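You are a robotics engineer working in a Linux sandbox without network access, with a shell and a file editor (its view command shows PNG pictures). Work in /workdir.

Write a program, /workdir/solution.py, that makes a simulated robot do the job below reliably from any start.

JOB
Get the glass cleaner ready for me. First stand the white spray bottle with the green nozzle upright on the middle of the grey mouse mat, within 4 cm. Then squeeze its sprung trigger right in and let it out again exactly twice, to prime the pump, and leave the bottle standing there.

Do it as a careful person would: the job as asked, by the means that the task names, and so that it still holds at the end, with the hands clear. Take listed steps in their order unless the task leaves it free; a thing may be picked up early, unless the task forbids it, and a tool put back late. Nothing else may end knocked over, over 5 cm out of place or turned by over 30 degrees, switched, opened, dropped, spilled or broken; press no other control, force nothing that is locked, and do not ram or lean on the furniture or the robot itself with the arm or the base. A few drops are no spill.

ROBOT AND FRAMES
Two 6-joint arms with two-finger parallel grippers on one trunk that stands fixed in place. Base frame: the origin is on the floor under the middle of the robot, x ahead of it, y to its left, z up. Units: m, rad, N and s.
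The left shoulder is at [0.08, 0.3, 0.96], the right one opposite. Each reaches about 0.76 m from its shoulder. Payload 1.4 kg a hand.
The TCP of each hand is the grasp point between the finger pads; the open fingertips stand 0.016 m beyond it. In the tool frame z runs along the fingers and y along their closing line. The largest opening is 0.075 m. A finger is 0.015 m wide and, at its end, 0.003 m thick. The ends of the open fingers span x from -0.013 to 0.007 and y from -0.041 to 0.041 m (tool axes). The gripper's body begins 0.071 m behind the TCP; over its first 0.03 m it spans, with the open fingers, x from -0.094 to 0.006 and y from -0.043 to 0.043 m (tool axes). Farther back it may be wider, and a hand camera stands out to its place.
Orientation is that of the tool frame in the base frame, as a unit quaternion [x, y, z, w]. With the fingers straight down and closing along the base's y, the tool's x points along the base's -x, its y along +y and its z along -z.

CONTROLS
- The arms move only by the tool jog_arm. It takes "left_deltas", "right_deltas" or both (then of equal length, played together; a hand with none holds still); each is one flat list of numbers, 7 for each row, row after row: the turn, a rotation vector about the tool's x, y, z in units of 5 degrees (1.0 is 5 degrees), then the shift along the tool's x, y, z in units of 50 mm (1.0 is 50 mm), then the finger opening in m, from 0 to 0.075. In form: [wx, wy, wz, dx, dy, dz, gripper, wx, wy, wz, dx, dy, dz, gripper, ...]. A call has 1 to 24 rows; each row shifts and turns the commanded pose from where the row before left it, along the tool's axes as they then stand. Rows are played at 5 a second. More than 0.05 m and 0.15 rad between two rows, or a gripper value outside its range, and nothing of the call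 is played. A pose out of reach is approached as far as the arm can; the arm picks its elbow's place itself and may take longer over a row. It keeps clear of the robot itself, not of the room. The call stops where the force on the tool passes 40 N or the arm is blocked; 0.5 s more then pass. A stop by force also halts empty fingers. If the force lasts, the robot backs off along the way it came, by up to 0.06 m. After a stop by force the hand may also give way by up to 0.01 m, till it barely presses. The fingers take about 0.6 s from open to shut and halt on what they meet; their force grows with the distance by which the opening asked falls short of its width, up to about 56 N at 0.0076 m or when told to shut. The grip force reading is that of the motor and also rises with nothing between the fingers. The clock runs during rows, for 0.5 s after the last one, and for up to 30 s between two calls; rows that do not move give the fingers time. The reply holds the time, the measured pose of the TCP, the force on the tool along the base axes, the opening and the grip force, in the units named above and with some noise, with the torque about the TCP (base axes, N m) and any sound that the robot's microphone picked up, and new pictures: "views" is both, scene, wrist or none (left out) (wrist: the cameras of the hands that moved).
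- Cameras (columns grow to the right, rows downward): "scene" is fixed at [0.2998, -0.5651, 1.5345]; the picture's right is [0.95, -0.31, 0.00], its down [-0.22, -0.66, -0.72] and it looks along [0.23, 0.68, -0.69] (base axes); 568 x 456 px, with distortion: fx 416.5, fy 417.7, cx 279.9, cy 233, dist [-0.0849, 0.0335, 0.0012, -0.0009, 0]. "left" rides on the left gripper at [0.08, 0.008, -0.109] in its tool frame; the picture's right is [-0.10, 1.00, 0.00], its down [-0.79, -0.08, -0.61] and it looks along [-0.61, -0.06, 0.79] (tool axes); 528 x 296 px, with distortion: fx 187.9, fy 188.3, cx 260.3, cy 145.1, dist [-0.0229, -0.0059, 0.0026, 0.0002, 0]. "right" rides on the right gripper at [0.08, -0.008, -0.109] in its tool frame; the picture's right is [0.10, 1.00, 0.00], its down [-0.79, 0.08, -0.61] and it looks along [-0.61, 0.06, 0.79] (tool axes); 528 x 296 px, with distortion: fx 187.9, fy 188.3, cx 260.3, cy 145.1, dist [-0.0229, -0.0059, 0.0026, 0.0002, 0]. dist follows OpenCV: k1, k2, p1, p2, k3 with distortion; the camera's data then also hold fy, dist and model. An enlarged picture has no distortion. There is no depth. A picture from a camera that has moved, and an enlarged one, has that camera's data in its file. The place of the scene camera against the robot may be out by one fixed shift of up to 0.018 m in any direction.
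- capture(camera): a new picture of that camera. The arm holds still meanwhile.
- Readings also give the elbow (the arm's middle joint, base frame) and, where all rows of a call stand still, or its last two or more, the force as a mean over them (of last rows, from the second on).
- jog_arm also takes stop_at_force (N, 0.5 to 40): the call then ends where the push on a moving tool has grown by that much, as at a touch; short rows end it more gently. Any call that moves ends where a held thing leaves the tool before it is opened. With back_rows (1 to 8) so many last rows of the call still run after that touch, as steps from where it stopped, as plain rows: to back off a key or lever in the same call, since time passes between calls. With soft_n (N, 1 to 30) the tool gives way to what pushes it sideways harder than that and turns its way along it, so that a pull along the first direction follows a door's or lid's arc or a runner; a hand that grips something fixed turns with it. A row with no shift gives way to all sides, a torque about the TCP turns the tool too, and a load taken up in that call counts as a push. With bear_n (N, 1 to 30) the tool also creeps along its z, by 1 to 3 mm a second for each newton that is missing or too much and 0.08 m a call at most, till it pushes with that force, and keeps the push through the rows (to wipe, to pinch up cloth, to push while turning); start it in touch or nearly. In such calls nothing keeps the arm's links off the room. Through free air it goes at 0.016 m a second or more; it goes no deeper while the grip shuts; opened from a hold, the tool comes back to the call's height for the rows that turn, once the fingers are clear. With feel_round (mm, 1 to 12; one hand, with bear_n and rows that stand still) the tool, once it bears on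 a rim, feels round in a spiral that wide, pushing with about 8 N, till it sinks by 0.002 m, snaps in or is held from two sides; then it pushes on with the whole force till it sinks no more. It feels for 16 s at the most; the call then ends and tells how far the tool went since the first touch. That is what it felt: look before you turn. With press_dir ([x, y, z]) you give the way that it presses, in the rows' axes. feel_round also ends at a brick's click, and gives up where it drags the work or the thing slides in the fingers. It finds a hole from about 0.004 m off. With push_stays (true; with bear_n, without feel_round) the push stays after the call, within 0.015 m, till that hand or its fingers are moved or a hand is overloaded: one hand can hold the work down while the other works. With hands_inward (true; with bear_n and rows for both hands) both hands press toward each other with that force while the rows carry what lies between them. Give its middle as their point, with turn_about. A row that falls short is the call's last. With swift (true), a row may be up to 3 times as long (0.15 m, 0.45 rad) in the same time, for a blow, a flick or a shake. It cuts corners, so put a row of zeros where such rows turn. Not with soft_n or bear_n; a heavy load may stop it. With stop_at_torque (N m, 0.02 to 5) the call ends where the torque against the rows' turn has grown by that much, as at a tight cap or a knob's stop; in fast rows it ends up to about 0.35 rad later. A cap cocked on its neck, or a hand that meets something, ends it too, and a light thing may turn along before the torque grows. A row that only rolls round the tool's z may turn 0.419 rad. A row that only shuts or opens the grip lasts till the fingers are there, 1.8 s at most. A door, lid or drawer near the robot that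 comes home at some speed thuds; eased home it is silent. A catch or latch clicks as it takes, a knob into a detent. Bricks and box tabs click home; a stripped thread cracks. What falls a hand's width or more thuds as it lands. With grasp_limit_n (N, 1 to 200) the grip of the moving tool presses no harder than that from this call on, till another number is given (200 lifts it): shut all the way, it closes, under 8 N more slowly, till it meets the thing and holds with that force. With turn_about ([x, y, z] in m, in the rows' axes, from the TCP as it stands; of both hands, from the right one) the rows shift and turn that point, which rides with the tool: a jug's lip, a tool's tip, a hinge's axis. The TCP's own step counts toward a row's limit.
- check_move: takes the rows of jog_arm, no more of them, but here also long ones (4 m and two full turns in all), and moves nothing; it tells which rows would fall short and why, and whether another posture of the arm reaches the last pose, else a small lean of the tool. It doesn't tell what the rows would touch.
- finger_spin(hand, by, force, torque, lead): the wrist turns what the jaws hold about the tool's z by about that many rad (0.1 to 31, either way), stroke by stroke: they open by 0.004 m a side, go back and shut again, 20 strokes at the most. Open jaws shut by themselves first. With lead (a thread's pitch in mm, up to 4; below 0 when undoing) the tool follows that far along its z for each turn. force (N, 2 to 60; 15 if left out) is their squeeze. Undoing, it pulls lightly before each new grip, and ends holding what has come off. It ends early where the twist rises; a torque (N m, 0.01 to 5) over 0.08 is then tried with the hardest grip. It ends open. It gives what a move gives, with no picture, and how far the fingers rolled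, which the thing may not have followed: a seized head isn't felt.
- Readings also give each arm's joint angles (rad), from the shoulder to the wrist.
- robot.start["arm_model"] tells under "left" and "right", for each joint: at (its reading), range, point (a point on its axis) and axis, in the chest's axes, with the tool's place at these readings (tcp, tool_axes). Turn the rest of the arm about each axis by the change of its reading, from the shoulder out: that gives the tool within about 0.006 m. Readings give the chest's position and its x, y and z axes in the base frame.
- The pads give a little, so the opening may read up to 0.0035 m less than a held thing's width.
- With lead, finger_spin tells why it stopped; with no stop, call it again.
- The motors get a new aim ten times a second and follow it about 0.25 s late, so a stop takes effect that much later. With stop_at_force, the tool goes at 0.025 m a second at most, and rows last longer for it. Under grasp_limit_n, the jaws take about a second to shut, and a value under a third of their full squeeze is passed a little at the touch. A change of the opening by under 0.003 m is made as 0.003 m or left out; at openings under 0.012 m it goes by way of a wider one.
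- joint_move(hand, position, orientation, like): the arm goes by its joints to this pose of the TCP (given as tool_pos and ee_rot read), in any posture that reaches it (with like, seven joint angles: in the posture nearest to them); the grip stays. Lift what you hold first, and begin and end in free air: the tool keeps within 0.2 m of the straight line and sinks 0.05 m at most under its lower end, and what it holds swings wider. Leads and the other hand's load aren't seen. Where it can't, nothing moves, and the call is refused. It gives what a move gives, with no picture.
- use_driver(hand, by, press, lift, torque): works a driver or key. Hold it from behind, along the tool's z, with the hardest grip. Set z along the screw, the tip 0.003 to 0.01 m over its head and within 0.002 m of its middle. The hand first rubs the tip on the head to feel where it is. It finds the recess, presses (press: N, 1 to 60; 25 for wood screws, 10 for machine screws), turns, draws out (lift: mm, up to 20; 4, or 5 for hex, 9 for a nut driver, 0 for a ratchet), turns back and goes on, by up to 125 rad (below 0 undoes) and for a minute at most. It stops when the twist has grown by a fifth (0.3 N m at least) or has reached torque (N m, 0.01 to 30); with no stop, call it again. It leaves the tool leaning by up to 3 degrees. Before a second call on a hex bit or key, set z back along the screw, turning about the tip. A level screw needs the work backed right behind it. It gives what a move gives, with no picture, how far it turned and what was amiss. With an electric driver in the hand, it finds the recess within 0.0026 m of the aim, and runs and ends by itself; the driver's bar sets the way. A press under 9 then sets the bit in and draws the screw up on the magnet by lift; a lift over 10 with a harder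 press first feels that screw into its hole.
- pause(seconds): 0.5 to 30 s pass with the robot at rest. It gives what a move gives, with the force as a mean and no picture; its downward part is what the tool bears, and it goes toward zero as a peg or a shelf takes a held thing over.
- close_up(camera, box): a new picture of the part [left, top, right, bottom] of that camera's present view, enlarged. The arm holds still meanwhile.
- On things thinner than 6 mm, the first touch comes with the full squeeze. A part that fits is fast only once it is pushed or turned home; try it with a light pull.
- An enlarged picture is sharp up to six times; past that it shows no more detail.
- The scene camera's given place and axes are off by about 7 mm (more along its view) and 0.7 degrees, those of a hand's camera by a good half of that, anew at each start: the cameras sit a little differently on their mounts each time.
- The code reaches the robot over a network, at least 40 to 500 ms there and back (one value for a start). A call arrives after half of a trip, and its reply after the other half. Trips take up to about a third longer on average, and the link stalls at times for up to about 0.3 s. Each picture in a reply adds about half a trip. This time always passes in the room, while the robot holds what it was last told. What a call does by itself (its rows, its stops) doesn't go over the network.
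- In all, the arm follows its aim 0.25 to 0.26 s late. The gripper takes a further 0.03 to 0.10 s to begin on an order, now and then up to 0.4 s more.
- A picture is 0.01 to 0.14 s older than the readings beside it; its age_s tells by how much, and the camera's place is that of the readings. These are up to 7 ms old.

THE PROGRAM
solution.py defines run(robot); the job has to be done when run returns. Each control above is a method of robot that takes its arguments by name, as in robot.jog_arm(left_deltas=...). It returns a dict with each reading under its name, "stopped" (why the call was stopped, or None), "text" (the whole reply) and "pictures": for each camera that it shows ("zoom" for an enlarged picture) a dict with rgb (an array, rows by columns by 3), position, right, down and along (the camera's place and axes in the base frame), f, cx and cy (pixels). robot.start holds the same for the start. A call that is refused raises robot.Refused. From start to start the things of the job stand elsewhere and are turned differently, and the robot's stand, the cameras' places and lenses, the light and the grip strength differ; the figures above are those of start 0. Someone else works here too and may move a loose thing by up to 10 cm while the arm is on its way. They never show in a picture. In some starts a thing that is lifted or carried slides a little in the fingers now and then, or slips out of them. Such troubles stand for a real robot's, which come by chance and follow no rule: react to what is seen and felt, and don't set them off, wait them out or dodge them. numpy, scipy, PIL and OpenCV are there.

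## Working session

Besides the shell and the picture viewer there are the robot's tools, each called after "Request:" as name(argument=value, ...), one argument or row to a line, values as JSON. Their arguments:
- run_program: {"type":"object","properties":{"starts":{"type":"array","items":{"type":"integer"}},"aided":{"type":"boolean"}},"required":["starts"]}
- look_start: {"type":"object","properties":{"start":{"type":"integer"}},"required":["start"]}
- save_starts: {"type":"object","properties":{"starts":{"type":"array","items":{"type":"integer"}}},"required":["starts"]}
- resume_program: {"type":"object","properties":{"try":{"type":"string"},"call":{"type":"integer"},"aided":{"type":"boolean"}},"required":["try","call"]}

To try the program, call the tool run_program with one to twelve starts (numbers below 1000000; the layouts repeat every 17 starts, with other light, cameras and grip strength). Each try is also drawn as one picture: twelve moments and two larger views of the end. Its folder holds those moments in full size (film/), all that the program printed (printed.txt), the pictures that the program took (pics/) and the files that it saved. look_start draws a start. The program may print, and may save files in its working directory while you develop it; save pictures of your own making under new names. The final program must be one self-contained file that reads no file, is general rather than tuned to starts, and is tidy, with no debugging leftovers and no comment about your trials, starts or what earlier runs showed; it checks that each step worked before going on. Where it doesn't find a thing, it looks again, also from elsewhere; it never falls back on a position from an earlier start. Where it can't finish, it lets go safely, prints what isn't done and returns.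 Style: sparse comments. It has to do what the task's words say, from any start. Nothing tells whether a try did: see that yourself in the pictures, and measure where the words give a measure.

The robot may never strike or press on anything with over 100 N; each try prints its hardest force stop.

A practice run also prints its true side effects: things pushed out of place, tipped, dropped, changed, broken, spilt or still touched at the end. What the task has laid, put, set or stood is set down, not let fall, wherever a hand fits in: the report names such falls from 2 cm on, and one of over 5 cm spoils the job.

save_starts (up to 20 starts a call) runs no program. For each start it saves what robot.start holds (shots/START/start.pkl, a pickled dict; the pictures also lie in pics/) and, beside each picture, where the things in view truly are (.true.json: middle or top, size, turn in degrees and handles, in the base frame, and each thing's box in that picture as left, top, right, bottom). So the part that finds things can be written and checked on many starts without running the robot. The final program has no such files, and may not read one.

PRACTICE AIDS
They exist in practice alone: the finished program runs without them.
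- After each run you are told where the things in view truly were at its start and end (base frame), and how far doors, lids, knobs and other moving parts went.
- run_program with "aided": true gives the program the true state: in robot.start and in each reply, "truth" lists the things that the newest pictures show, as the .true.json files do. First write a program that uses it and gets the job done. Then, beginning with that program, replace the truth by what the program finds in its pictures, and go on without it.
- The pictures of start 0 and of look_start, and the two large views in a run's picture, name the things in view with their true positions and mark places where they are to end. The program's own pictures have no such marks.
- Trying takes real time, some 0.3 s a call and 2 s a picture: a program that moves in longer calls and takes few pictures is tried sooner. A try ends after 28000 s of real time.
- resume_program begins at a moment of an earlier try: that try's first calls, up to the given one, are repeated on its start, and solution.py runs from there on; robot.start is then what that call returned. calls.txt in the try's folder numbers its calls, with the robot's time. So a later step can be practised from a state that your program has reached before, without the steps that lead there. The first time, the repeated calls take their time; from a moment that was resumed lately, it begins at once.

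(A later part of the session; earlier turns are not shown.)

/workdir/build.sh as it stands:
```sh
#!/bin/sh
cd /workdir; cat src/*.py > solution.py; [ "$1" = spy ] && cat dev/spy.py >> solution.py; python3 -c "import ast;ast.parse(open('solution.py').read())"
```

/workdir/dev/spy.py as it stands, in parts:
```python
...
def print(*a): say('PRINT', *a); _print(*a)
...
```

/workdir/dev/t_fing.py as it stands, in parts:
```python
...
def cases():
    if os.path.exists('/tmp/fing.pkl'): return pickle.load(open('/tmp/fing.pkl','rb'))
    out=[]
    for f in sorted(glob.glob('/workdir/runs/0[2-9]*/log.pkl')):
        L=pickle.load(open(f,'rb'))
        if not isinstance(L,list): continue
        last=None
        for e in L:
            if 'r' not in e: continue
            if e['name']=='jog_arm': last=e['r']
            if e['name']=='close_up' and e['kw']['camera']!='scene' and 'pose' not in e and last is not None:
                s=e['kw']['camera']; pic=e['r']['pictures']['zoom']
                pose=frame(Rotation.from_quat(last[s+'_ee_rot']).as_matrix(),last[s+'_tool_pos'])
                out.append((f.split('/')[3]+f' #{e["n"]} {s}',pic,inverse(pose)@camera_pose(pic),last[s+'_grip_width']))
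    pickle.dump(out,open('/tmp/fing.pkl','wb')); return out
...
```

Request:
run_program(
  starts=[5100,5101,5102,5103,5104,5105,5106,5107,5108,5109,5110,5111],
)

```text
start 5100: the program ran to its end; ended at 236 s after 98 calls; force stops 0; side effects: none; picture: runs/044_start5100/film.png
truly, at the start (base frame, m): spray bottle middle [0.736, 0.059, 0.935], turned 117.0 degrees; mouse mat middle [0.511, 0.288, 0.802], turned -109.0 degrees; spray bottle trigger middle [0.753, 0.026, 1.025], turned to -0.0 degrees (shut 0.0, open 20.0); yellow order book cover middle [0.651, 0.251, 0.63], turned to -0.0 degrees (shut 0.0, open 185.0); mobile phone middle [0.75, 0.258, 0.805], turned -115.0 degrees; yellow order book middle [0.647, 0.25, 0.625], turned -6.0 degrees; dial middle [0.78, 0.49, 0.848], turned to 0.0 degrees (shut 0.0, open 355.0); timer middle [0.78, 0.49, 0.817], turned -100.0 degrees
truly, at the end (base frame, m): spray bottle middle [0.506, 0.279, 0.938], turned 136.0 degrees; mouse mat middle [0.511, 0.288, 0.802], turned -108.0 degrees; spray bottle trigger middle [0.532, 0.253, 1.029], turned to -0.0 degrees (shut 0.0, open 20.0)
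truly, parts that move: spray bottle trigger turns from 0 (shut) to 20 (open) degrees: -0 at the start, -0 to 20 on the way, -0 at the end; yellow order book cover turns from 0 (shut) to 185 (open) degrees: -0 at the start, -0 to -0 on the way, -0 at the end; dial turns from 0 (shut) to 355 (open) degrees: 0 at the start, 0 to 0 on the way, 0 at the end; tablet cover turns from 0 (shut) to 180 (open) degrees: -0 at the start, -0 to -0 on the way, -0 at the end; red hardback notebook cover turns from 0 (shut) to 185 (open) degrees: -0 at the start, -0 to -0 on the way, -0 at the end; lilac notebook cover turns from 0 (shut) to 180 (open) degrees: 0 at the start, 0 to 0 on the way, 0 at the end; white notebook cover turns from 0 (shut) to 180 (open) degrees: 0 at the start, 0 to 0 on the way, 0 at the end; maroon notebook cover turns from 0 (shut) to 180 (open) degrees: 0 at the start, 0 to 0 on the way, 0 at the end
Setback: the left arm did not get through: stopped in row 22 (left hand): the arm was blocked; the commanded pose is now the measured one
Setback: the left arm did not get through: row 4 (row 4: joint 4 at its end (1 is at the shoulder); short by 0.006 m and 0.035 rad)
Done: the bottle stands on the middle of the mat and its pump is primed.

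start 5101: the program ran to its end; ended at 123 s after 49 calls; force stops 0; side effects: none; picture: runs/044_start5101/film.png
truly, at the start (base frame, m): spray bottle middle [0.654, -0.092, 0.935], turned 174.0 degrees; mouse mat middle [0.502, 0.199, 0.802], turned 88.0 degrees; spray bottle trigger middle [0.691, -0.096, 1.025], turned to -0.0 degrees (shut 0.0, open 20.0); dial middle [0.78, 0.34, 0.848], turned to 0.0 degrees (shut 0.0, open 355.0); timer middle [0.78, 0.34, 0.817], turned -100.0 degrees; mobile phone middle [0.75, 0.108, 0.805], turned -115.0 degrees; yellow order book cover middle [0.651, 0.101, 0.63], turned to -0.0 degrees (shut 0.0, open 185.0); yellow order book middle [0.647, 0.1, 0.625], turned -6.0 degrees
truly, at the end (base frame, m): spray bottle middle [0.504, 0.193, 0.938], turned 140.0 degrees; mouse mat middle [0.502, 0.199, 0.802], turned 88.0 degrees; spray bottle trigger middle [0.532, 0.169, 1.029], turned to -0.0 degrees (shut 0.0, open 20.0)
truly, parts that move: spray bottle trigger turns from 0 (shut) to 20 (open) degrees: -0 at the start, -0 to 20 on the way, -0 at the end; dial turns from 0 (shut) to 355 (open) degrees: 0 at the start, 0 to 0 on the way, 0 at the end; yellow order book cover turns from 0 (shut) to 185 (open) degrees: -0 at the start, -0 to -0 on the way, -0 at the end; red hardback notebook cover turns from 0 (shut) to 185 (open) degrees: -0 at the start, -0 to -0 on the way, -0 at the end; maroon notebook cover turns from 0 (shut) to 180 (open) degrees: 0 at the start, 0 to 0 on the way, 0 at the end; lilac notebook cover turns from 0 (shut) to 180 (open) degrees: 0 at the start, 0 to 0 on the way, 0 at the end; white notebook cover turns from 0 (shut) to 180 (open) degrees: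 0 at the start, 0 to 0 on the way, 0 at the end; tablet cover turns from 0 (shut) to 180 (open) degrees: -0 at the start, -0 to -0 on the way, -0 at the end
Done: the bottle stands on the middle of the mat and its pump is primed.

start 5102: the program ran to its end; ended at 165 s after 68 calls; force stops 0; side effects: none; picture: runs/044_start5102/film.png
truly, at the start (base frame, m): spray bottle middle [0.71, -0.129, 0.935], turned 180.0 degrees; mouse mat middle [0.521, 0.106, 0.802], turned -97.0 degrees; spray bottle trigger middle [0.746, -0.129, 1.025], turned to -0.0 degrees (shut 0.0, open 20.0); dial middle [0.78, 0.34, 0.848], turned to 0.0 degrees (shut 0.0, open 355.0); timer middle [0.78, 0.34, 0.817], turned -100.0 degrees; mobile phone middle [0.75, 0.108, 0.805], turned -115.0 degrees; yellow order book cover middle [0.651, 0.101, 0.63], turned to -0.0 degrees (shut 0.0, open 185.0); yellow order book middle [0.647, 0.1, 0.625], turned -6.0 degrees
truly, at the end (base frame, m): spray bottle middle [0.524, 0.103, 0.938], turned 122.0 degrees; mouse mat middle [0.521, 0.106, 0.802], turned -97.0 degrees; spray bottle trigger middle [0.543, 0.072, 1.029], turned to -0.0 degrees (shut 0.0, open 20.0); keyboard middle [0.65, 0.665, 0.813], turned -88.0 degrees
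truly, parts that move: spray bottle trigger turns from 0 (shut) to 20 (open) degrees: -0 at the start, -0 to 20 on the way, -0 at the end; dial turns from 0 (shut) to 355 (open) degrees: 0 at the start, 0 to 0 on the way, 0 at the end; yellow order book cover turns from 0 (shut) to 185 (open) degrees: -0 at the start, -0 to -0 on the way, -0 at the end; red hardback notebook cover turns from 0 (shut) to 185 (open) degrees: -0 at the start, -0 to -0 on the way, -0 at the end; lilac notebook cover turns from 0 (shut) to 180 (open) degrees: 0 at the start, 0 to 0 on the way, 0 at the end; white notebook cover turns from 0 (shut) to 180 (open) degrees: 0 at the start, 0 to 0 on the way, 0 at the end; red diary cover turns from 0 (shut) to 185 (open) degrees: -0 at the start, -0 to -0 on the way, -0 at the end; pink exercise book cover turns from 0 (shut) to 185 (open) degrees: -0 at the start, -0 to -0 on the way, -0 at the end
Done: the bottle stands on the middle of the mat and its pump is primed.

start 5103: the program ran to its end; ended at 179 s after 76 calls; force stops 0; side effects: none; picture: runs/044_start5103/film.png
truly, at the start (base frame, m): spray bottle middle [0.692, -0.116, 0.935], turned -150.0 degrees; mouse mat middle [0.498, 0.096, 0.802], turned 105.0 degrees; spray bottle trigger middle [0.724, -0.097, 1.025], turned to -0.0 degrees (shut 0.0, open 20.0); dial middle [0.78, 0.34, 0.848], turned to 0.0 degrees (shut 0.0, open 355.0); timer middle [0.78, 0.34, 0.817], turned -100.0 degrees; mobile phone middle [0.75, 0.108, 0.805], turned -115.0 degrees; yellow order book cover middle [0.651, 0.101, 0.63], turned to -0.0 degrees (shut 0.0, open 185.0); yellow order book middle [0.647, 0.1, 0.625], turned -6.0 degrees
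truly, at the end (base frame, m): spray bottle middle [0.494, 0.093, 0.938], turned -59.0 degrees; mouse mat middle [0.498, 0.096, 0.802], turned 105.0 degrees; spray bottle trigger middle [0.475, 0.125, 1.029], turned to -0.0 degrees (shut 0.0, open 20.0)
truly, parts that move: spray bottle trigger turns from 0 (shut) to 20 (open) degrees: -0 at the start, -0 to 20 on the way, -0 at the end; dial turns from 0 (shut) to 355 (open) degrees: 0 at the start, 0 to 0 on the way, 0 at the end; yellow order book cover turns from 0 (shut) to 185 (open) degrees: -0 at the start, -0 to -0 on the way, -0 at the end; red hardback notebook cover turns from 0 (shut) to 185 (open) degrees: -0 at the start, -0 to -0 on the way, -0 at the end; maroon notebook cover turns from 0 (shut) to 180 (open) degrees: 0 at the start, 0 to 0 on the way, 0 at the end; white notebook cover turns from 0 (shut) to 180 (open) degrees: 0 at the start, 0 to 0 on the way, 0 at the end; red diary cover turns from 0 (shut) to 185 (open) degrees: -0 at the start, -0 to -0 on the way, -0 at the end; small brown notebook cover turns from 0 (shut) to 180 (open) degrees: -0 at the start, -0 to -0 on the way, -0 at the end
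Done: the bottle stands on the middle of the mat and its pump is primed.

start 5104: the program ran to its end; ended at 131 s after 54 calls; force stops 0; side effects: none; picture: runs/044_start5104/film.png
truly, at the start (base frame, m): spray bottle middle [0.627, -0.145, 0.935], turned 104.0 degrees; mouse mat middle [0.541, 0.181, 0.802], turned 24.0 degrees; spray bottle trigger middle [0.635, -0.181, 1.025], turned to -0.0 degrees (shut 0.0, open 20.0); dial middle [0.83, 0.29, 0.848], turned to 0.0 degrees (shut 0.0, open 355.0); timer middle [0.83, 0.29, 0.817], turned -100.0 degrees; keyboard middle [0.7, 0.615, 0.813], turned -88.0 degrees
truly, at the end (base frame, m): spray bottle middle [0.543, 0.17, 0.938], turned 120.0 degrees; mouse mat middle [0.541, 0.181, 0.802], turned 24.0 degrees; spray bottle trigger middle [0.561, 0.138, 1.029], turned to -0.0 degrees (shut 0.0, open 20.0); computer mouse middle [0.48, 0.95, 0.819], turned -90.0 degrees
truly, parts that move: spray bottle trigger turns from 0 (shut) to 20 (open) degrees: -0 at the start, -0 to 20 on the way, -0 at the end; dial turns from 0 (shut) to 355 (open) degrees: 0 at the start, 0 to 0 on the way, 0 at the end; red hardback notebook cover turns from 0 (shut) to 185 (open) degrees: -0 at the start, -0 to -0 on the way, -0 at the end; yellow order book cover turns from 0 (shut) to 185 (open) degrees: -0 at the start, -0 to -0 on the way, -0 at the end; maroon notebook cover turns from 0 (shut) to 180 (open) degrees: 0 at the start, 0 to 0 on the way, 0 at the end; lilac notebook cover turns from 0 (shut) to 180 (open) degrees: 0 at the start, 0 to 0 on the way, 0 at the end; white notebook cover turns from 0 (shut) to 180 (open) degrees: 0 at the start, 0 to 0 on the way,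 0 at the end; tablet cover turns from 0 (shut) to 180 (open) degrees: -0 at the start, -0 to -0 on the way, -0 at the end
Done: the bottle stands on the middle of the mat and its pump is primed.

start 5105: the program ran to its end; ended at 193 s after 78 calls; force stops 0; side effects: none; picture: runs/044_start5105/film.png
truly, at the start (base frame, m): spray bottle middle [0.692, -0.049, 0.935], turned 144.0 degrees; mouse mat middle [0.491, 0.174, 0.802], turned -107.0 degrees; spray bottle trigger middle [0.722, -0.071, 1.025], turned to -0.0 degrees (shut 0.0, open 20.0); mobile phone middle [0.75, 0.158, 0.805], turned -115.0 degrees; yellow order book cover middle [0.651, 0.151, 0.63], turned to -0.0 degrees (shut 0.0, open 185.0); yellow order book middle [0.647, 0.15, 0.625], turned -6.0 degrees; dial middle [0.78, 0.39, 0.848], turned to 0.0 degrees (shut 0.0, open 355.0); timer middle [0.78, 0.39, 0.817], turned -100.0 degrees
truly, at the end (base frame, m): spray bottle middle [0.477, 0.163, 0.938], turned 115.0 degrees; mouse mat middle [0.491, 0.174, 0.802], turned -107.0 degrees; spray bottle trigger middle [0.492, 0.129, 1.029], turned to -0.0 degrees (shut 0.0, open 20.0); keyboard middle [0.65, 0.715, 0.813], turned -88.0 degrees
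truly, parts that move: spray bottle trigger turns from 0 (shut) to 20 (open) degrees: -0 at the start, -0 to 20 on the way, -0 at the end; yellow order book cover turns from 0 (shut) to 185 (open) degrees: -0 at the start, -0 to -0 on the way, -0 at the end; dial turns from 0 (shut) to 355 (open) degrees: 0 at the start, 0 to 0 on the way, 0 at the end; red hardback notebook cover turns from 0 (shut) to 185 (open) degrees: -0 at the start, -0 to -0 on the way, -0 at the end; lilac notebook cover turns from 0 (shut) to 180 (open) degrees: 0 at the start, 0 to 0 on the way, 0 at the end; white notebook cover turns from 0 (shut) to 180 (open) degrees: 0 at the start, 0 to 0 on the way, 0 at the end; red diary cover turns from 0 (shut) to 185 (open) degrees: -0 at the start, -0 to -0 on the way, -0 at the end; tablet cover turns from 0 (shut) to 180 (open) degrees: -0 at the start, -0 to -0 on the way, -0 at the end
Done: the bottle stands on the middle of the mat and its pump is primed.

start 5106: the program ran to its end; ended at 145 s after 48 calls; force stops 0; side effects: none; picture: runs/044_start5106/film.png
truly, at the start (base frame, m): spray bottle middle [0.752, -0.185, 0.935], turned -86.0 degrees; mouse mat middle [0.444, -0.043, 0.802], turned 92.0 degrees; spray bottle trigger middle [0.75, -0.148, 1.025], turned to -0.0 degrees (shut 0.0, open 20.0); dial middle [0.73, 0.24, 0.848], turned to 0.0 degrees (shut 0.0, open 355.0); timer middle [0.73, 0.24, 0.817], turned -100.0 degrees; keyboard middle [0.6, 0.565, 0.813], turned -88.0 degrees; mobile phone middle [0.7, 0.008, 0.805], turned -115.0 degrees; top drawer middle [0.701, -0.406, 0.595], slid to 0.0 (shut 0.0, open 0.3); yellow order book cover middle [0.601, 0.001, 0.63], turned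 to -0.0 degrees (shut 0.0, open 185.0); computer power button middle [0.815, 0.152, 0.918], slid to -0.0 (shut 0.0, open 0.002); red hardback notebook middle [0.84, -0.328, 0.864], turned 0.0 degrees; yellow order book middle [0.597, 0.0, 0.625], turned -6.0 degrees; lilac notebook middle [0.841, -0.349, 0.85], turned -1.0 degrees; plastic folder middle [0.842, -0.303, 0.851], turned 0.0 degrees; maroon notebook middle [0.844, -0.311, 0.849], turned 0.0 degrees; red hardback notebook cover middle [0.843, -0.334, 0.865], turned to -0.0 degrees (shut 0.0, open 185.0)
truly, at the end (base frame, m): spray bottle middle [0.438, -0.044, 0.938], turned -84.0 degrees; mouse mat middle [0.444, -0.043, 0.802], turned 92.0 degrees; spray bottle trigger middle [0.434, -0.007, 1.029], turned to -0.0 degrees (shut 0.0, open 20.0); keyboard middle [0.6, 0.565, 0.813], turned -88.0 degrees
truly, parts that move: spray bottle trigger turns from 0 (shut) to 20 (open) degrees: -0 at the start, -0 to 20 on the way, -0 at the end; dial turns from 0 (shut) to 355 (open) degrees: 0 at the start, 0 to 0 on the way, 0 at the end; top drawer slides from 0 (shut) to 300 (open) mm: 0 at the start, 0 to 0 on the way, 0 at the end; yellow order book cover turns from 0 (shut) to 185 (open) degrees: -0 at the start, -0 to -0 on the way, -0 at the end; computer power button slides from 0 (shut) to 2 (open) mm: -0 at the start, -0 to -0 on the way, -0 at the end; red hardback notebook cover turns from 0 (shut) to 185 (open) degrees: -0 at the start, -0 to -0 on the way, -0 at the end; maroon notebook cover turns from 0 (shut) to 180 (open) degrees: 0 at the start, 0 to 0 on the way, 0 at the end; lilac notebook cover turns from 0 (shut) to 180 (open) degrees: 0 at the start, 0 to 0 on the way, 0 at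 the end
Done: the bottle stands on the middle of the mat and its pump is primed.

start 5107: the program ran to its end; ended at 123 s after 48 calls; force stops 0; side effects: none; picture: runs/044_start5107/film.png
truly, at the start (base frame, m): spray bottle middle [0.711, -0.118, 0.935], turned 155.0 degrees; mouse mat middle [0.496, 0.113, 0.802], turned 144.0 degrees; spray bottle trigger middle [0.745, -0.133, 1.025], turned to -0.0 degrees (shut 0.0, open 20.0); dial middle [0.78, 0.34, 0.848], turned to 0.0 degrees (shut 0.0, open 355.0); timer middle [0.78, 0.34, 0.817], turned -100.0 degrees; mobile phone middle [0.75, 0.108, 0.805], turned -115.0 degrees; yellow order book cover middle [0.651, 0.101, 0.63], turned to -0.0 degrees (shut 0.0, open 185.0); yellow order book middle [0.647, 0.1, 0.625], turned -6.0 degrees
truly, at the end (base frame, m): spray bottle middle [0.496, 0.109, 0.938], turned 118.0 degrees; mouse mat middle [0.496, 0.113, 0.802], turned 144.0 degrees; spray bottle trigger middle [0.513, 0.077, 1.029], turned to -0.0 degrees (shut 0.0, open 20.0); keyboard middle [0.65, 0.665, 0.813], turned -88.0 degrees
truly, parts that move: spray bottle trigger turns from 0 (shut) to 20 (open) degrees: -0 at the start, -0 to 20 on the way, -0 at the end; dial turns from 0 (shut) to 355 (open) degrees: 0 at the start, 0 to 0 on the way, 0 at the end; yellow order book cover turns from 0 (shut) to 185 (open) degrees: -0 at the start, -0 to -0 on the way, -0 at the end; red hardback notebook cover turns from 0 (shut) to 185 (open) degrees: -0 at the start, -0 to -0 on the way, -0 at the end; lilac notebook cover turns from 0 (shut) to 180 (open) degrees: 0 at the start, 0 to 0 on the way, 0 at the end; white notebook cover turns from 0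 (shut) to 180 (open) degrees: 0 at the start, 0 to 0 on the way, 0 at the end; red diary cover turns from 0 (shut) to 185 (open) degrees: -0 at the start, -0 to -0 on the way, -0 at the end; tablet cover turns from 0 (shut) to 180 (open) degrees: -0 at the start, -0 to -0 on the way, -0 at the end
Done: the bottle stands on the middle of the mat and its pump is primed.

start 5108: the program ran to its end; ended at 126 s after 58 calls; force stops 0; side effects: none; picture: runs/044_start5108/film.png
truly, at the start (base frame, m): spray bottle middle [0.692, -0.104, 0.935], turned -112.0 degrees; mouse mat middle [0.519, 0.229, 0.802], turned -109.0 degrees; spray bottle trigger middle [0.706, -0.07, 1.025], turned to -0.0 degrees (shut 0.0, open 20.0); dial middle [0.78, 0.34, 0.848], turned to 0.0 degrees (shut 0.0, open 355.0); timer middle [0.78, 0.34, 0.817], turned -100.0 degrees; mobile phone middle [0.75, 0.108, 0.805], turned -115.0 degrees; yellow order book cover middle [0.651, 0.101, 0.63], turned to -0.0 degrees (shut 0.0, open 185.0); yellow order book middle [0.647, 0.1, 0.625], turned -6.0 degrees
truly, at the end (base frame, m): spray bottle middle [0.519, 0.229, 0.938], turned -70.0 degrees; mouse mat middle [0.519, 0.229, 0.802], turned -109.0 degrees; spray bottle trigger middle [0.506, 0.264, 1.029], turned to -0.0 degrees (shut 0.0, open 20.0); keyboard middle [0.65, 0.665, 0.813], turned -88.0 degrees
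truly, parts that move: spray bottle trigger turns from 0 (shut) to 20 (open) degrees: -0 at the start, -0 to 20 on the way, -0 at the end; dial turns from 0 (shut) to 355 (open) degrees: 0 at the start, 0 to 0 on the way, 0 at the end; yellow order book cover turns from 0 (shut) to 185 (open) degrees: -0 at the start, -0 to -0 on the way, -0 at the end; tablet cover turns from 0 (shut) to 180 (open) degrees: -0 at the start, -0 to -0 on the way, -0 at the end; maroon notebook cover turns from 0 (shut) to 180 (open) degrees: 0 at the start, 0 to 0 on the way, 0 at the end; lilac notebook cover turns from 0 (shut) to 180 (open) degrees: 0 at the start, 0 to 0 on the way, 0 at the end; white notebook cover turns from 0 (shut) to 180 (open) degrees: 0 at the start, 0 to 0 on the way, 0 at the end
Done: the bottle stands on the middle of the mat and its pump is primed.

start 5109: the program ran to its end; ended at 118 s after 49 calls; force stops 0; side effects: none; picture: runs/044_start5109/film.png
truly, at the start (base frame, m): spray bottle middle [0.654, -0.14, 0.935], turned 75.0 degrees; mouse mat middle [0.54, 0.141, 0.802], turned -88.0 degrees; spray bottle trigger middle [0.645, -0.176, 1.025], turned to -0.0 degrees (shut 0.0, open 20.0); dial middle [0.78, 0.29, 0.848], turned to 0.0 degrees (shut 0.0, open 355.0); timer middle [0.78, 0.29, 0.817], turned -100.0 degrees; keyboard middle [0.65, 0.615, 0.813], turned -88.0 degrees; mobile phone middle [0.75, 0.058, 0.805], turned -115.0 degrees; yellow order book cover middle [0.651, 0.051, 0.63], turned to -0.0 degrees (shut 0.0, open 185.0); yellow order book middle [0.647, 0.05, 0.625], turned -6.0 degrees
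truly, at the end (base frame, m): spray bottle middle [0.535, 0.128, 0.938], turned 112.0 degrees; mouse mat middle [0.54, 0.141, 0.802], turned -88.0 degrees; spray bottle trigger middle [0.549, 0.094, 1.029], turned to -0.0 degrees (shut 0.0, open 20.0); computer mouse middle [0.43, 0.95, 0.819], turned -90.0 degrees; keyboard middle [0.65, 0.615, 0.813], turned -88.0 degrees
truly, parts that move: spray bottle trigger turns from 0 (shut) to 20 (open) degrees: -0 at the start, -0 to 20 on the way, -0 at the end; dial turns from 0 (shut) to 355 (open) degrees: 0 at the start, 0 to 0 on the way, 0 at the end; yellow order book cover turns from 0 (shut) to 185 (open) degrees: -0 at the start, -0 to -0 on the way, -0 at the end; phone side button slides from 0 (shut) to 1 (open) mm: -0 at the start, -0 to -0 on the way, -0 at the end; maroon notebook cover turns from 0 (shut) to 180 (open) degrees: 0 at the start, 0 to 0 on the way, 0 at the end; lilac notebook cover turns from 0 (shut) to 180 (open) degrees: 0 at the start, 0 to 0 on the way, 0 at the end; tablet cover turns from 0 (shut) to 180 (open) degrees: -0 at the start, -0 to -0 on the way, -0 at the end
Done: the bottle stands on the middle of the mat and its pump is primed.

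start 5110: the program ran to its end; ended at 140 s after 55 calls; force stops 0; side effects: none; picture: runs/044_start5110/film.png
truly, at the start (base frame, m): spray bottle middle [0.677, -0.077, 0.935], turned -103.0 degrees; mouse mat middle [0.554, 0.207, 0.802], turned 90.0 degrees; spray bottle trigger middle [0.685, -0.041, 1.025], turned to -0.0 degrees (shut 0.0, open 20.0); yellow order book cover middle [0.701, 0.151, 0.63], turned to -0.0 degrees (shut 0.0, open 185.0); yellow order book middle [0.697, 0.15, 0.625], turned -6.0 degrees; mobile phone middle [0.8, 0.158, 0.805], turned -115.0 degrees; dial middle [0.83, 0.39, 0.848], turned to 0.0 degrees (shut 0.0, open 355.0); timer middle [0.83, 0.39, 0.817], turned -100.0 degrees
truly, at the end (base frame, m): spray bottle middle [0.552, 0.203, 0.938], turned -49.0 degrees; mouse mat middle [0.554, 0.207, 0.802], turned 90.0 degrees; spray bottle trigger middle [0.528, 0.231, 1.029], turned to -0.0 degrees (shut 0.0, open 20.0)
truly, parts that move: spray bottle trigger turns from 0 (shut) to 20 (open) degrees: -0 at the start, -0 to 20 on the way, -0 at the end; yellow order book cover turns from 0 (shut) to 185 (open) degrees: -0 at the start, -0 to -0 on the way, -0 at the end; dial turns from 0 (shut) to 355 (open) degrees: 0 at the start, 0 to 0 on the way, 0 at the end; red hardback notebook cover turns from 0 (shut) to 185 (open) degrees: -0 at the start, -0 to -0 on the way, -0 at the end; maroon notebook cover turns from 0 (shut) to 180 (open) degrees: 0 at the start, 0 to 0 on the way, 0 at the end; lilac notebook cover turns from 0 (shut) to 180 (open) degrees: 0 at the start, 0 to 0 on the way, 0 at the end; white notebook cover turns from 0 (shut) to 180 (open) degrees: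 0 at the start, 0 to 0 on the way, 0 at the end; tablet cover turns from 0 (shut) to 180 (open) degrees: -0 at the start, -0 to -0 on the way, -0 at the end
Done: the bottle stands on the middle of the mat and its pump is primed.

start 5111: the program ran to its end; ended at 117 s after 49 calls; force stops 0; side effects: none; picture: runs/044_start5111/film.png
truly, at the start (base frame, m): spray bottle middle [0.729, -0.046, 0.935], turned 89.0 degrees; mouse mat middle [0.58, 0.17, 0.802], turned -90.0 degrees; spray bottle trigger middle [0.728, -0.082, 1.025], turned to -0.0 degrees (shut 0.0, open 20.0); yellow order book cover middle [0.701, 0.151, 0.63], turned to -0.0 degrees (shut 0.0, open 185.0); yellow order book middle [0.697, 0.15, 0.625], turned -6.0 degrees; mobile phone middle [0.8, 0.158, 0.805], turned -115.0 degrees; dial middle [0.83, 0.39, 0.848], turned to 0.0 degrees (shut 0.0, open 355.0); timer middle [0.83, 0.39, 0.817], turned -100.0 degrees
truly, at the end (base frame, m): spray bottle middle [0.582, 0.157, 0.938], turned 118.0 degrees; mouse mat middle [0.58, 0.17, 0.802], turned -90.0 degrees; spray bottle trigger middle [0.599, 0.125, 1.029], turned to -0.0 degrees (shut 0.0, open 20.0)
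truly, parts that move: spray bottle trigger turns from 0 (shut) to 20 (open) degrees: -0 at the start, -0 to 20 on the way, -0 at the end; yellow order book cover turns from 0 (shut) to 185 (open) degrees: -0 at the start, -0 to -0 on the way, -0 at the end; dial turns from 0 (shut) to 355 (open) degrees: 0 at the start, 0 to 0 on the way, 0 at the end; red hardback notebook cover turns from 0 (shut) to 185 (open) degrees: -0 at the start, -0 to -0 on the way, -0 at the end; lilac notebook cover turns from 0 (shut) to 180 (open) degrees: 0 at the start, 0 to 0 on the way, 0 at the end; white notebook cover turns from 0 (shut) to 180 (open) degrees: 0 at the start, 0 to 0 on the way, 0 at the end; black hardback notebook cover turns from 0 (shut) to 185 (open) degrees: -0 at the start, -0 to -0 on the way, -0 at the end; maroon notebook cover turns from 0 (shut) to 180 (open) degrees: 0 at the start, 0 to 0 on the way, 0 at the end
Done: the bottle stands on the middle of the mat and its pump is primed.
```

View /workdir/runs/044_start5100/film.png

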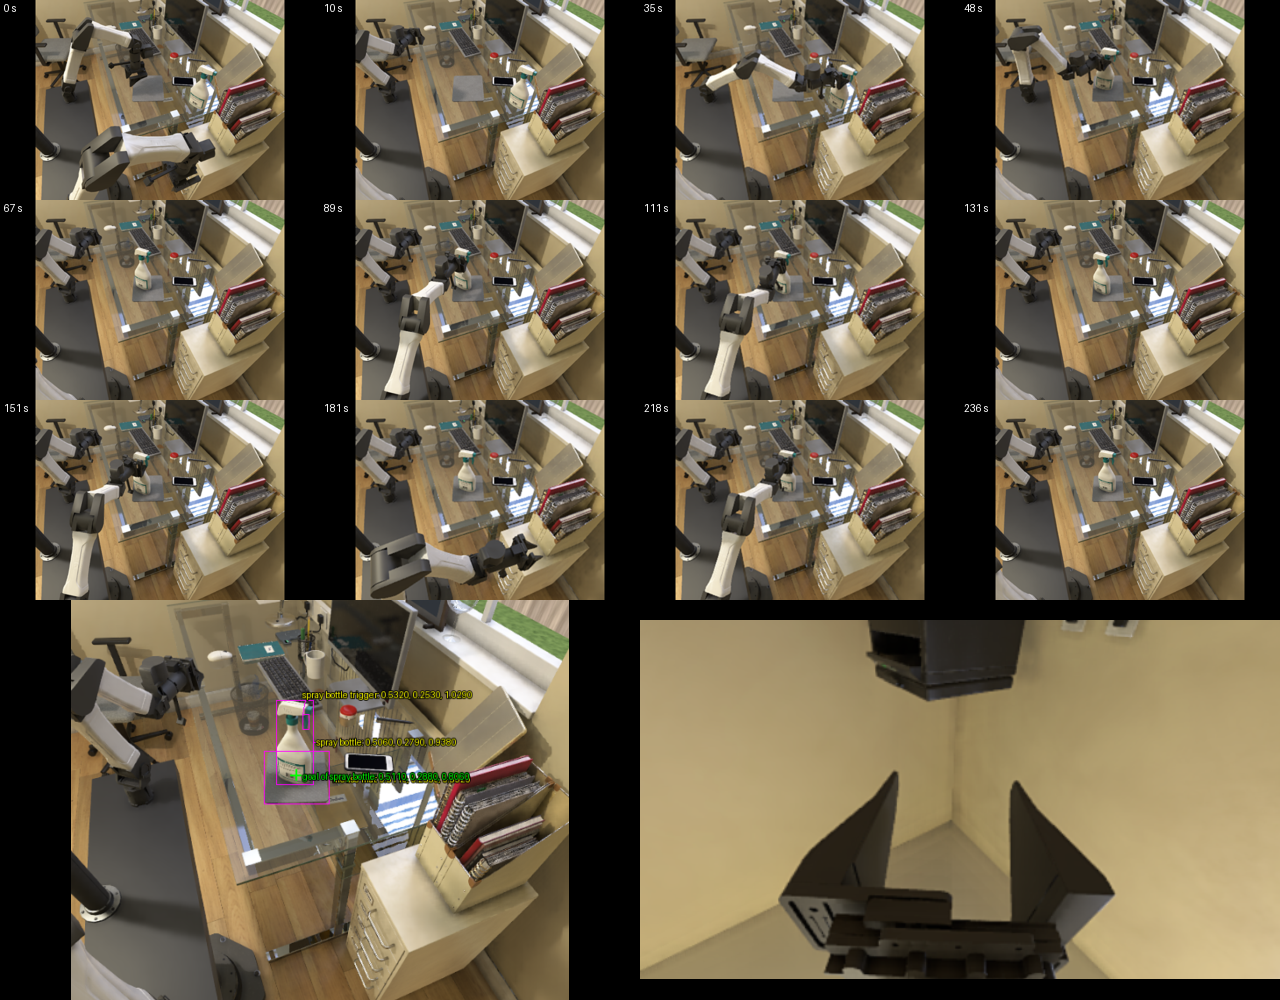

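```bash
cd /workdir; paste -sd'|' runs/044_start5100/calls.txt | sed 's/ s / /g; s/jog_arm/J/g; s/close_up/Z/g; s/capture/C/g'; ./build.sh spy
```

```text
1 5.0 J|2 10.1 J|3 10.1 C|4 11.8 Z|5 17.8 J|6 20.4 J|7 20.4 Z|8 24.8 J|9 24.9 Z|10 27.8 J|11 27.8 Z|12 30.3 J|13 30.4 Z|14 32.9 J|15 33.0 Z|16 35.4 J|17 35.5 Z|18 35.8 C|19 39.1 J|20 39.2 Z|21 42.5 J|22 47.7 J|23 47.9 Z|24 51.0 J|25 53.6 J|26 58.0 J|27 63.5 J|28 66.8 J|29 66.9 C|30 68.5 Z|31 74.2 J|32 79.1 J|33 79.2 Z|34 83.1 J|35 83.2 Z|36 86.1 J|37 86.2 Z|38 88.6 J|39 88.7 Z|40 89.3 C|41 92.0 J|42 92.0 Z|43 95.3 J|44 100.7 J|45 100.8 Z|46 110.7 J|47 110.8 Z|48 112.4 C|49 115.7 J|50 120.1 J|51 125.5 J|52 130.5 J|53 130.6 C|54 137.5 J|55 142.1 J|56 142.2 Z|57 145.2 J|58 145.3 Z|59 148.3 J|60 148.4 Z|61 150.8 J|62 150.9 Z|63 151.3 C|64 154.3 J|65 154.4 Z|66 157.4 J|67 162.8 J|68 162.9 Z|69 166.1 J|70 166.2 Z|71 167.6 C|72 171.2 J|73 175.4 J|74 180.9 J|75 186.4 J|76 186.5 C|77 193.5 J|78 197.7 J|79 197.8 Z|80 201.2 J|81 201.2 Z|82 204.1 J|83 204.2 Z|84 206.6 J|85 206.7 Z|86 207.1 C|87 209.6 J|88 211.8 J|89 214.4 J|90 214.5 Z|91 216.1 J|92 218.3 J|93 220.7 J|94 220.8 Z|95 225.1 J|96 230.8 J|97 235.9 J|98 236.0 C
```

Request:
run_program(
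  starts=[5100],
  aided=true,
)

```text
start 5100: the program ran to its end; ended at 255 s after 105 calls; force stops 0; side effects: none; picture: runs/045_start5100/film.png
truly, at the start (base frame, m): spray bottle middle [0.736, 0.059, 0.935], turned 117.0 degrees; mouse mat middle [0.511, 0.288, 0.802], turned -109.0 degrees; spray bottle trigger middle [0.753, 0.026, 1.025], turned to -0.0 degrees (shut 0.0, open 20.0); yellow order book cover middle [0.651, 0.251, 0.63], turned to -0.0 degrees (shut 0.0, open 185.0); mobile phone middle [0.75, 0.258, 0.805], turned -115.0 degrees; yellow order book middle [0.647, 0.25, 0.625], turned -6.0 degrees; dial middle [0.78, 0.49, 0.848], turned to 0.0 degrees (shut 0.0, open 355.0); timer middle [0.78, 0.49, 0.817], turned -100.0 degrees
truly, at the end (base frame, m): spray bottle middle [0.506, 0.278, 0.938], turned 118.0 degrees; mouse mat middle [0.511, 0.288, 0.802], turned -109.0 degrees; spray bottle trigger middle [0.523, 0.245, 1.029], turned to -0.0 degrees (shut 0.0, open 20.0)
truly, parts that move: spray bottle trigger turns from 0 (shut) to 20 (open) degrees: -0 at the start, -0 to 20 on the way, -0 at the end; yellow order book cover turns from 0 (shut) to 185 (open) degrees: -0 at the start, -0 to -0 on the way, -0 at the end; dial turns from 0 (shut) to 355 (open) degrees: 0 at the start, 0 to 0 on the way, 0 at the end; tablet cover turns from 0 (shut) to 180 (open) degrees: -0 at the start, -0 to -0 on the way, -0 at the end; red hardback notebook cover turns from 0 (shut) to 185 (open) degrees: -0 at the start, -0 to -0 on the way, -0 at the end; lilac notebook cover turns from 0 (shut) to 180 (open) degrees: 0 at the start, 0 to 0 on the way, 0 at the end; white notebook cover turns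 from 0 (shut) to 180 (open) degrees: 0 at the start, 0 to 0 on the way, 0 at the end; maroon notebook cover turns from 0 (shut) to 180 (open) degrees: 0 at the start, 0 to 0 on the way, 0 at the end
Setback: the left arm did not get through: row 3 (row 3: joint 4 at its end (1 is at the shoulder); short by 0.003 m and 0.017 rad)
Done: the bottle stands on the middle of the mat and its pump is primed.
```

```bash
cd /workdir; cp dev/final_v4.py solution.py; grep -vE "track|locate" runs/045_start5100/spy.txt | cut -c1-150 | sed -n '18,130p'
```

```text
#13   true [736.  59. 935.] yaw -63.0 tilt 0 trig -0.0 mat [511. 288.]
#14 t33 l n8 p [ 725.3   59.3 1007.2] F [-2.7  0.3  0.3] w56.0/56 f0   
#15   true [737.  59. 935.] yaw -63.0 tilt 0 trig -0.0 mat [511. 288.]
#16   true [737.  59. 935.] yaw -63.0 tilt 0 trig -0.0 mat [511. 288.]
  afar 0.78 [731.3  46.6 803. ] -64
  mat 0.71 [514.3 281.6 803. ] 71
  way [-217.7  234.3   -0. ]
plan left grip 66 turn 20 from [730.1  60.8 827.3] -63
#17 t36 l n2 p [ 726.3   61.  1005.8] F [-9.5  2.9  0.6] w30.9/0 f56   
#18   true [737.  59. 935.] yaw -64.0 tilt 0 trig -0.0 mat [511. 288.]
  slid 0.73 hand [  0.9   0.2 182.4] yaw 64.6 pitch -3.9 roll 0.2
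  held foot [725.9  59.6 823.4] tilt [0.4 0.4] off [0. 0. 0.]
#19 t40 l n5 p [ 726.8   60.8 1007.7] F [-8.3  4.3 -2.4] w30.9/0 f56   
#20 t45 l n24 p [ 513.4  298.3 1030.2] F [-0.1 -0.5 -1.7] w33.0/0 f56   
#21   true [518. 295. 940.] yaw -70.0 tilt 11 trig -0.0 mat [511. 288.]
  slid 0.67 hand [  5.8  -0.1 205.8] yaw 94.0 pitch -19.2 roll -2.9
  held foot [477.9 288.3 827.6] tilt [11.3  3.5] off [-2.6 -5.4  0.9]
#22 t54 l n4 p [ 504.1  296.1 1030. ] F [0.3 2.8 2.8] w33.0/0 f56   
PRINT Setback: the left arm did not get through: row 3 (row 3: joint 4 at its end (1 is at the shoulder); short by 0.003 m and 0.017 rad)
#23 t57 l n5 p [ 504.   293.4 1030. ] F [0.1 0.5 0.6] w39.3/39 f0   
#24 t62 l n21 p [ 382.8  243.9 1019.6] F [ 3.5 -1.7 -3.7] w39.3/39 f0   
#25 t67 l n24 p [ 281.7  517.2 1280.1] F [ 1.8 -1.1  4.9] w39.3/39 f0   
#26 t70 l n14 p [ 284.1  611.2 1037.8] F [-0.7 -1.2  3.2] w39.3/39 f0   
#27   true [349. 257. 935.] yaw -49.0 tilt 0 trig -0.0 mat [511. 288.]
  afar 0.89 [350.2 249.2 803. ] -48
  mat 1.09 [513.5 280.5 803. ] 71
plan right grip 90 turn 0 from [350.2 249.2 803. ] -48
#28   true [349. 257. 935.] yaw -49.0 tilt 0 trig -0.0 mat [511. 288.]
  fingers 1.00 [-3.7  0.9 -1.1]
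#29 t78 r n24 p [ 446.6 -303.8 1012.1] F [-4.8 -1.3  1.1] w56.0/56 f0   
#30 t83 r n24 p [232.6 138.3 983.4] F [-1.  -3.6  1.3] w56.0/56 f0   
#31 t84 r n2 p [232.5 138.3 983. ] F [ 0.  -2.5  0.7] w56.0/56 f0   
#32   true [349. 257. 935.] yaw -49.0 tilt 0 trig -0.0 mat [511. 288.]
  near 0.71
#33 t88 r n8 p [ 262.4  193.4 1003.3] F [-1.6 -7.3  2.7] w56.0/56 f0   
#34   true [349. 257. 935.] yaw -49.0 tilt 0 trig -0.0 mat [511. 288.]
#35 t91 r n11 p [ 308.   228.5 1000.7] F [-2.6 -4.9  0.3] w56.0/56 f0   
#36   true [349. 257. 935.] yaw -49.0 tilt 0 trig -0.0 mat [511. 288.]
#37 t94 r n8 p [ 338.2  259.3 1001.3] F [-2.8 -5.1  0.1] w56.0/56 f0   
#38   true [349. 257. 935.] yaw -49.0 tilt 0 trig -0.0 mat [511. 288.]
#39   true [349. 257. 935.] yaw -49.0 tilt 0 trig -0.0 mat [511. 288.]
  afar 0.75 [350.1 249.1 803. ] -48
  mat 1.10 [512.8 278.5 803.1] 72
  way [162.7  29.4   0. ]
plan right grip 90 turn 0 from [339.9 260.7 814.5] -50
#40 t97 r n2 p [ 338.5  259.3 1000. ] F [-2.2 -4.1  2.3] w30.7/0 f56   
#41   true [349. 257. 935.] yaw -49.0 tilt 0 trig -0.0 mat [511. 288.]
  slid 0.68 hand [  3.4  -0.5 184. ] yaw 90.0 pitch -2.9 roll -0.6
  held foot [342.1 263.3 816.1] tilt [-0.4 -0.4] off [0. 0. 0.]
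#42 t100 r n5 p [ 339.7  259.5 1001.8] F [-2.8 -6.  -1.6] w30.7/0 f56   
#43 t106 r n24 p [ 503.6  295.2 1028.8] F [0.9 0.8 2.2] w33.8/0 f56   
#44   true [499. 293. 942.] yaw -57.0 tilt 10 trig -0.0 mat [511. 288.]
  slid 0.65 hand [  0.8  -1.8 205.5] yaw 100.7 pitch -11.5 roll -7.7
  held foot [469.8 304.9 826.3] tilt [ 9.3 -2.2] off [-0.6 -4.2 16. ]
#45 t116 r n6 p [ 473.1  307.  1026.7] F [ 4.   6.4 -0.6] w33.7/0 f56   
#46   true [481. 300. 939.] yaw -58.0 tilt 3 trig -0.0 mat [511. 288.]
  slid 0.72 hand [  0.9  -1.7 204.3] yaw 101.6 pitch -13.5 roll -7.3
  held foot [465.2 306.2 822.6] tilt [2.1 0.7] off [-2.7 -4.   5.1]
#47 t118 r n3 p [ 466.   303.7 1026.3] F [ 5.4  8.3 -1.3] w33.7/0 f56   
#48   true [477. 298. 939.] yaw -58.0 tilt 1 trig -0.0 mat [511. 288.]
  slid 0.75 hand [  1.   -1.6 203.7] yaw 101.7 pitch -13.9 roll -7.2
  held foot [464.6 306.2 822.6] tilt [ 0.3 -0.2] off [-3.1 -3.2  5.6]
#49   true [477. 298. 939.] yaw -58.0 tilt 1 trig -0.0 mat [511. 288.]
  afar 0.70 [481.2 302.5 803. ] -56
  mat 0.94 [513.7 280.9 803. ] 71
  way [ 32.5 -21.6  -0. ]
#50 t124 r n5 p [ 466.7  302.2 1025. ] F [ 0.1  0.7 -1.1] w39.2/39 f0   
#51 t128 r n17 p [ 391.5  235.5 1026.8] F [ 2.6  4.6 -1.5] w39.3/39 f0   
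#52 t134 r n24 p [ 573.4 -263.  1028.1] F [4.5 1.8 0.2] w39.3/39 f0   
#53 t139 r n24 p [ 283.1 -613.3 1042.3] F [ 2.5 -2.4 -0.5] w39.3/39 f0   
#54 t140 r n2 p [ 279.6 -613.4 1040.9] F [ 2.1 -0.9  0.3] w39.3/39 f0   
#55   true [475. 296. 938.] yaw -58.0 tilt 0 trig -0.0 mat [511. 288.]
  afar 0.89 [477.2 291.  803. ] -59
  mat 0.96 [513.8 280.9 803. ] 71
plan right grip 100 turn 10 from [477.2 291.  803. ] -59
#56 t147 r n24 p [ 538.6 -245.8 1008.2] F [-2.6 -0.7  3.1] w56.3/56 f0   
#57 t152 r n21 p [355.9 180.8 991.4] F [-0.8 -3.9  1.2] w56.3/56 f0   
#58   true [475. 296. 938.] yaw -58.0 tilt 0 trig -0.0 mat [511. 288.]
  near 0.78
#59 t155 r n8 p [ 390.8  235.5 1009.3] F [-3.9 -5.2  0.5] w56.3/56 f0   
#60   true [475. 296. 938.] yaw -58.0 tilt 0 trig -0.0 mat [511. 288.]
#61 t158 r n10 p [ 434.1  268.4 1006. ] F [-6.1 -9.4  1.7] w56.3/56 f0   
#62   true [475. 296. 938.] yaw -58.0 tilt 0 trig -0.0 mat [511. 288.]
#63 t161 r n8 p [ 464.3  301.1 1005.4] F [ -8.  -10.4  -0.2] w56.2/56 f0   
#64   true [476. 296. 938.] yaw -58.0 tilt 0 trig -0.0 mat [511. 288.]
#65   true [476. 296. 938.] yaw -58.0 tilt 0 trig -0.0 mat [511. 288.]
  afar 0.72 [477.1 290.8 803. ] -58
  mat 0.93 [513.5 280.5 803. ] 71
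  way [ 36.5 -10.3  -0. ]
plan right grip 100 turn 0 from [466.7 300.  819.4] -60
#66 t164 r n2 p [ 466.4  300.2 1006.5] F [-0.9 -1.3  1.5] w31.8/0 f56   
#67   true [476. 296. 938.] yaw -58.0 tilt 0 trig -0.0 mat [511. 288.]
  slid 0.70 hand [  1.   -0.1 185.9] yaw 99.4 pitch -3.5 roll 0.5
  held foot [467.9 300.5 820.6] tilt [-0.3  0.1] off [0. 0. 0.]
#68 t168 r n6 p [ 466.6  300.  1008.3] F [-2.8 -4.7 -1.5] w31.8/0 f56   
#69 t173 r n24 p [ 505.8  290.6 1009.7] F [ 2.   3.8 -2.6] w31.8/0 f56   
#70   true [512. 284. 939.] yaw -58.0 tilt 3 trig -0.0 mat [511. 288.]
  slid 0.72 hand [  0.1  -0.  185.6] yaw 99.4 pitch -5.7 roll 0.4
  held foot [501.3 285.9 824.2] tilt [1.4 1.5] off [-1.7 -0.5 41.8]
#71 t176 r n5 p [ 503.7  287.8 1007.2] F [ 3.5  5.1 -0.1] w31.8/0 f56   
#72   true [511. 282. 939.] yaw -58.0 tilt 2 trig -0.0 mat [511. 288.]
  slid 0.74 hand [ -0.5  -0.3 186.1] yaw 100.4 pitch -7.3 roll -0.2
  held foot [499.4 287.9 821.2] tilt [ 1.2 -0.1] off [-2.5 -2.   2.6]
#73   true [511. 282. 939.] yaw -58.0 tilt 2 trig -0.0 mat [511. 288.]
  afar 0.63 [521.  288.9 803. ] -70
  mat 0.87 [513.8 281.1 803. ] 71
  way [ 5.2  2.9 -0. ]
#74 t182 r n5 p [ 502.6  288.4 1005.1] F [1.3 3.  0.5] w38.6/39 f0   
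#75 t186 r n18 p [424.9 216.7 997.8] F [ 1.9  2.8 -1.3] w38.6/39 f0   
#76 t191 r n24 p [ 566.6 -307.9 1019.4] F [ 4.8  0.1 -1.5] w38.6/39 f0   
#77 t197 r n24 p [ 274.6 -612.3 1039.6] F [ 2.1 -1.9 -0.6] w38.6/39 f0   
#78   true [507. 280. 938.] yaw -56.0 tilt 0 trig -0.0 mat [511. 288.]
  afar 0.88 [508.7 275.2 803. ] -57
```

```bash
cd /workdir; python3 - <<'EOF'
import pickle
L=[e for e in pickle.load(open('runs/045_start5100/log.pkl','rb')) if 'r' in e]
rows={e['n']:e['kw']['left_deltas'] for e in L if e['n'] in (23,24,25)}
open('solution.py','w').write(f'''import numpy as np
ROWS={rows!r}
def look(robot,tag,r):
    c=robot.capture(camera="scene"); robot.close_up(camera="scene",box=[150,70,330,250]); robot.capture(camera="left")
    b=[t for t in c["truth"] if t["name"]=="spray bottle"][0]
    print(tag,r["left_tool_pos"],r["left_ee_rot"],r["left_grip_width"],r["stopped"],b["centre"],b["yaw"],b.get("tilt"),b.get("foot_top_z"))
def run(robot):
    look(robot,"s",robot.start)
    look(robot,23,robot.jog_arm(left_deltas=ROWS[23]))
    R=ROWS[24]
    for a,b in ((0,5),(5,8),(8,11),(11,14),(14,21)):
        look(robot,(24,b),robot.jog_arm(left_deltas=R[7*a:7*b]))
    R=ROWS[25]
    for a,b in ((0,6),(6,12),(12,24)):
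        look(robot,(25,b),robot.jog_arm(left_deltas=R[7*a:7*b]))
''')
EOF
```

```text
(no output)
```

Request:
resume_program(
  try="045_start5100",
  call=22,
  aided=true,
)

```text
start 5100: the program ran to its end; ended at 74 s after 39 calls; force stops 0; side effects: none; picture: runs/046_start5100/film.png
truly, at the start (base frame, m): spray bottle middle [0.736, 0.059, 0.935], turned 117.0 degrees; mouse mat middle [0.511, 0.288, 0.802], turned -109.0 degrees; spray bottle trigger middle [0.753, 0.026, 1.025], turned to -0.0 degrees (shut 0.0, open 20.0); yellow order book cover middle [0.651, 0.251, 0.63], turned to -0.0 degrees (shut 0.0, open 185.0); mobile phone middle [0.75, 0.258, 0.805], turned -115.0 degrees; yellow order book middle [0.647, 0.25, 0.625], turned -6.0 degrees; dial middle [0.78, 0.49, 0.848], turned to 0.0 degrees (shut 0.0, open 355.0); timer middle [0.78, 0.49, 0.817], turned -100.0 degrees
truly, at the end (base frame, m): spray bottle middle [0.48, 0.294, 0.938], turned 125.0 degrees; mouse mat middle [0.511, 0.288, 0.802], turned -108.0 degrees; spray bottle trigger middle [0.501, 0.264, 1.029], turned to -0.0 degrees (shut 0.0, open 20.0)
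truly, parts that move: spray bottle trigger turns from 0 (shut) to 20 (open) degrees: -0 at the start, -0 to -0 on the way, -0 at the end; yellow order book cover turns from 0 (shut) to 185 (open) degrees: -0 at the start, -0 to -0 on the way, -0 at the end; dial turns from 0 (shut) to 355 (open) degrees: 0 at the start, 0 to 0 on the way, 0 at the end; tablet cover turns from 0 (shut) to 180 (open) degrees: -0 at the start, -0 to -0 on the way, -0 at the end; red hardback notebook cover turns from 0 (shut) to 185 (open) degrees: -0 at the start, -0 to -0 on the way, -0 at the end; lilac notebook cover turns from 0 (shut) to 180 (open) degrees: 0 at the start, 0 to 0 on the way, 0 at the end; white notebook cover turns from 0 (shut) to 180 (open) degrees: 0 at the start, 0 to 0 on the way, 0 at the end
s [0.5044, 0.2961, 1.03] [-0.148, 0.598, 0.144, 0.775] 0.033 None [0.512, 0.294, 0.94] 110.0 9 [0.802, 1.078]
23 [0.5045, 0.2946, 1.03] [-0.147, 0.598, 0.141, 0.775] 0.0393 None [0.509, 0.294, 0.94] 106.0 7 [0.802, 1.077]
(24, 5) [0.4882, 0.2892, 1.0282] [-0.149, 0.602, 0.14, 0.772] 0.0393 None [0.497, 0.291, 0.939] 100.0 2 [0.803, 1.075]
(24, 8) [0.4666, 0.2793, 1.0283] [-0.152, 0.611, 0.143, 0.764] 0.0394 None [0.486, 0.286, 0.94] 102.0 3 [0.802, 1.077]
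(24, 11) [0.4417, 0.2701, 1.031] [-0.154, 0.619, 0.14, 0.757] 0.0394 None [0.475, 0.285, 0.94] 120.0 5 [0.802, 1.078]
(24, 14) [0.4156, 0.2576, 1.0284] [-0.15, 0.635, 0.14, 0.745] 0.0393 None [0.461, 0.279, 0.94] 122.0 11 [0.801, 1.079]
(24, 21) [0.3856, 0.2415, 1.0366] [-0.152, 0.642, 0.126, 0.741] 0.0393 None [0.48, 0.294, 0.938] 125.0 0 [0.803, 1.073]
(25, 6) [0.3672, 0.258, 1.0935] [-0.153, 0.646, 0.133, 0.736] 0.0393 None [0.48, 0.294, 0.938] 125.0 0 [0.803, 1.073]
(25, 12) [0.3414, 0.3223, 1.2327] [-0.178, 0.639, 0.161, 0.731] 0.0393 None [0.48, 0.294, 0.938] 125.0 0 [0.803, 1.073]
(25, 24) [0.2823, 0.5161, 1.282] [-0.286, 0.61, 0.283, 0.683] 0.0393 None [0.48, 0.294, 0.938] 125.0 0 [0.803, 1.073]
```

```bash
cd /workdir; cp dev/final_v4.py solution.py; ls runs/046_start5100/pics | grep png | tr '\n' ' '; python3 -c "
from PIL import Image
import glob
Z=sorted(glob.glob('runs/046_start5100/pics/*_zoom.png'))[-10:]
Lf=sorted(glob.glob('runs/046_start5100/pics/*_left.png'))[-10:]
W=Image.new('RGB',(1600,1300))
for k,(z,l) in enumerate(list(zip(Z,Lf))[:7]):
    z=Image.open(z).convert('RGB'); z.thumbnail((400,400)); l=Image.open(l).convert('RGB').rotate(180).crop((120,0,420,220)).resize((400,293))
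    W.paste(z,((k%4)*400,(k//4)*650)); W.paste(l,((k%4)*400,(k//4)*650+340))
W.save('/tmp/r5100.png')
"
```

```text
032_scene.png 033_zoom.png 034_left.png 036_scene.png 037_zoom.png 038_left.png 040_scene.png 041_zoom.png 042_left.png 044_scene.png 045_zoom.png 046_left.png 048_scene.png 049_zoom.png 050_left.png 052_scene.png 053_zoom.png 054_left.png 056_scene.png 057_zoom.png 058_left.png 060_scene.png 061_zoom.png 062_left.png 064_scene.png 065_zoom.png 066_left.png 068_scene.png 069_zoom.png 070_left.png 
```

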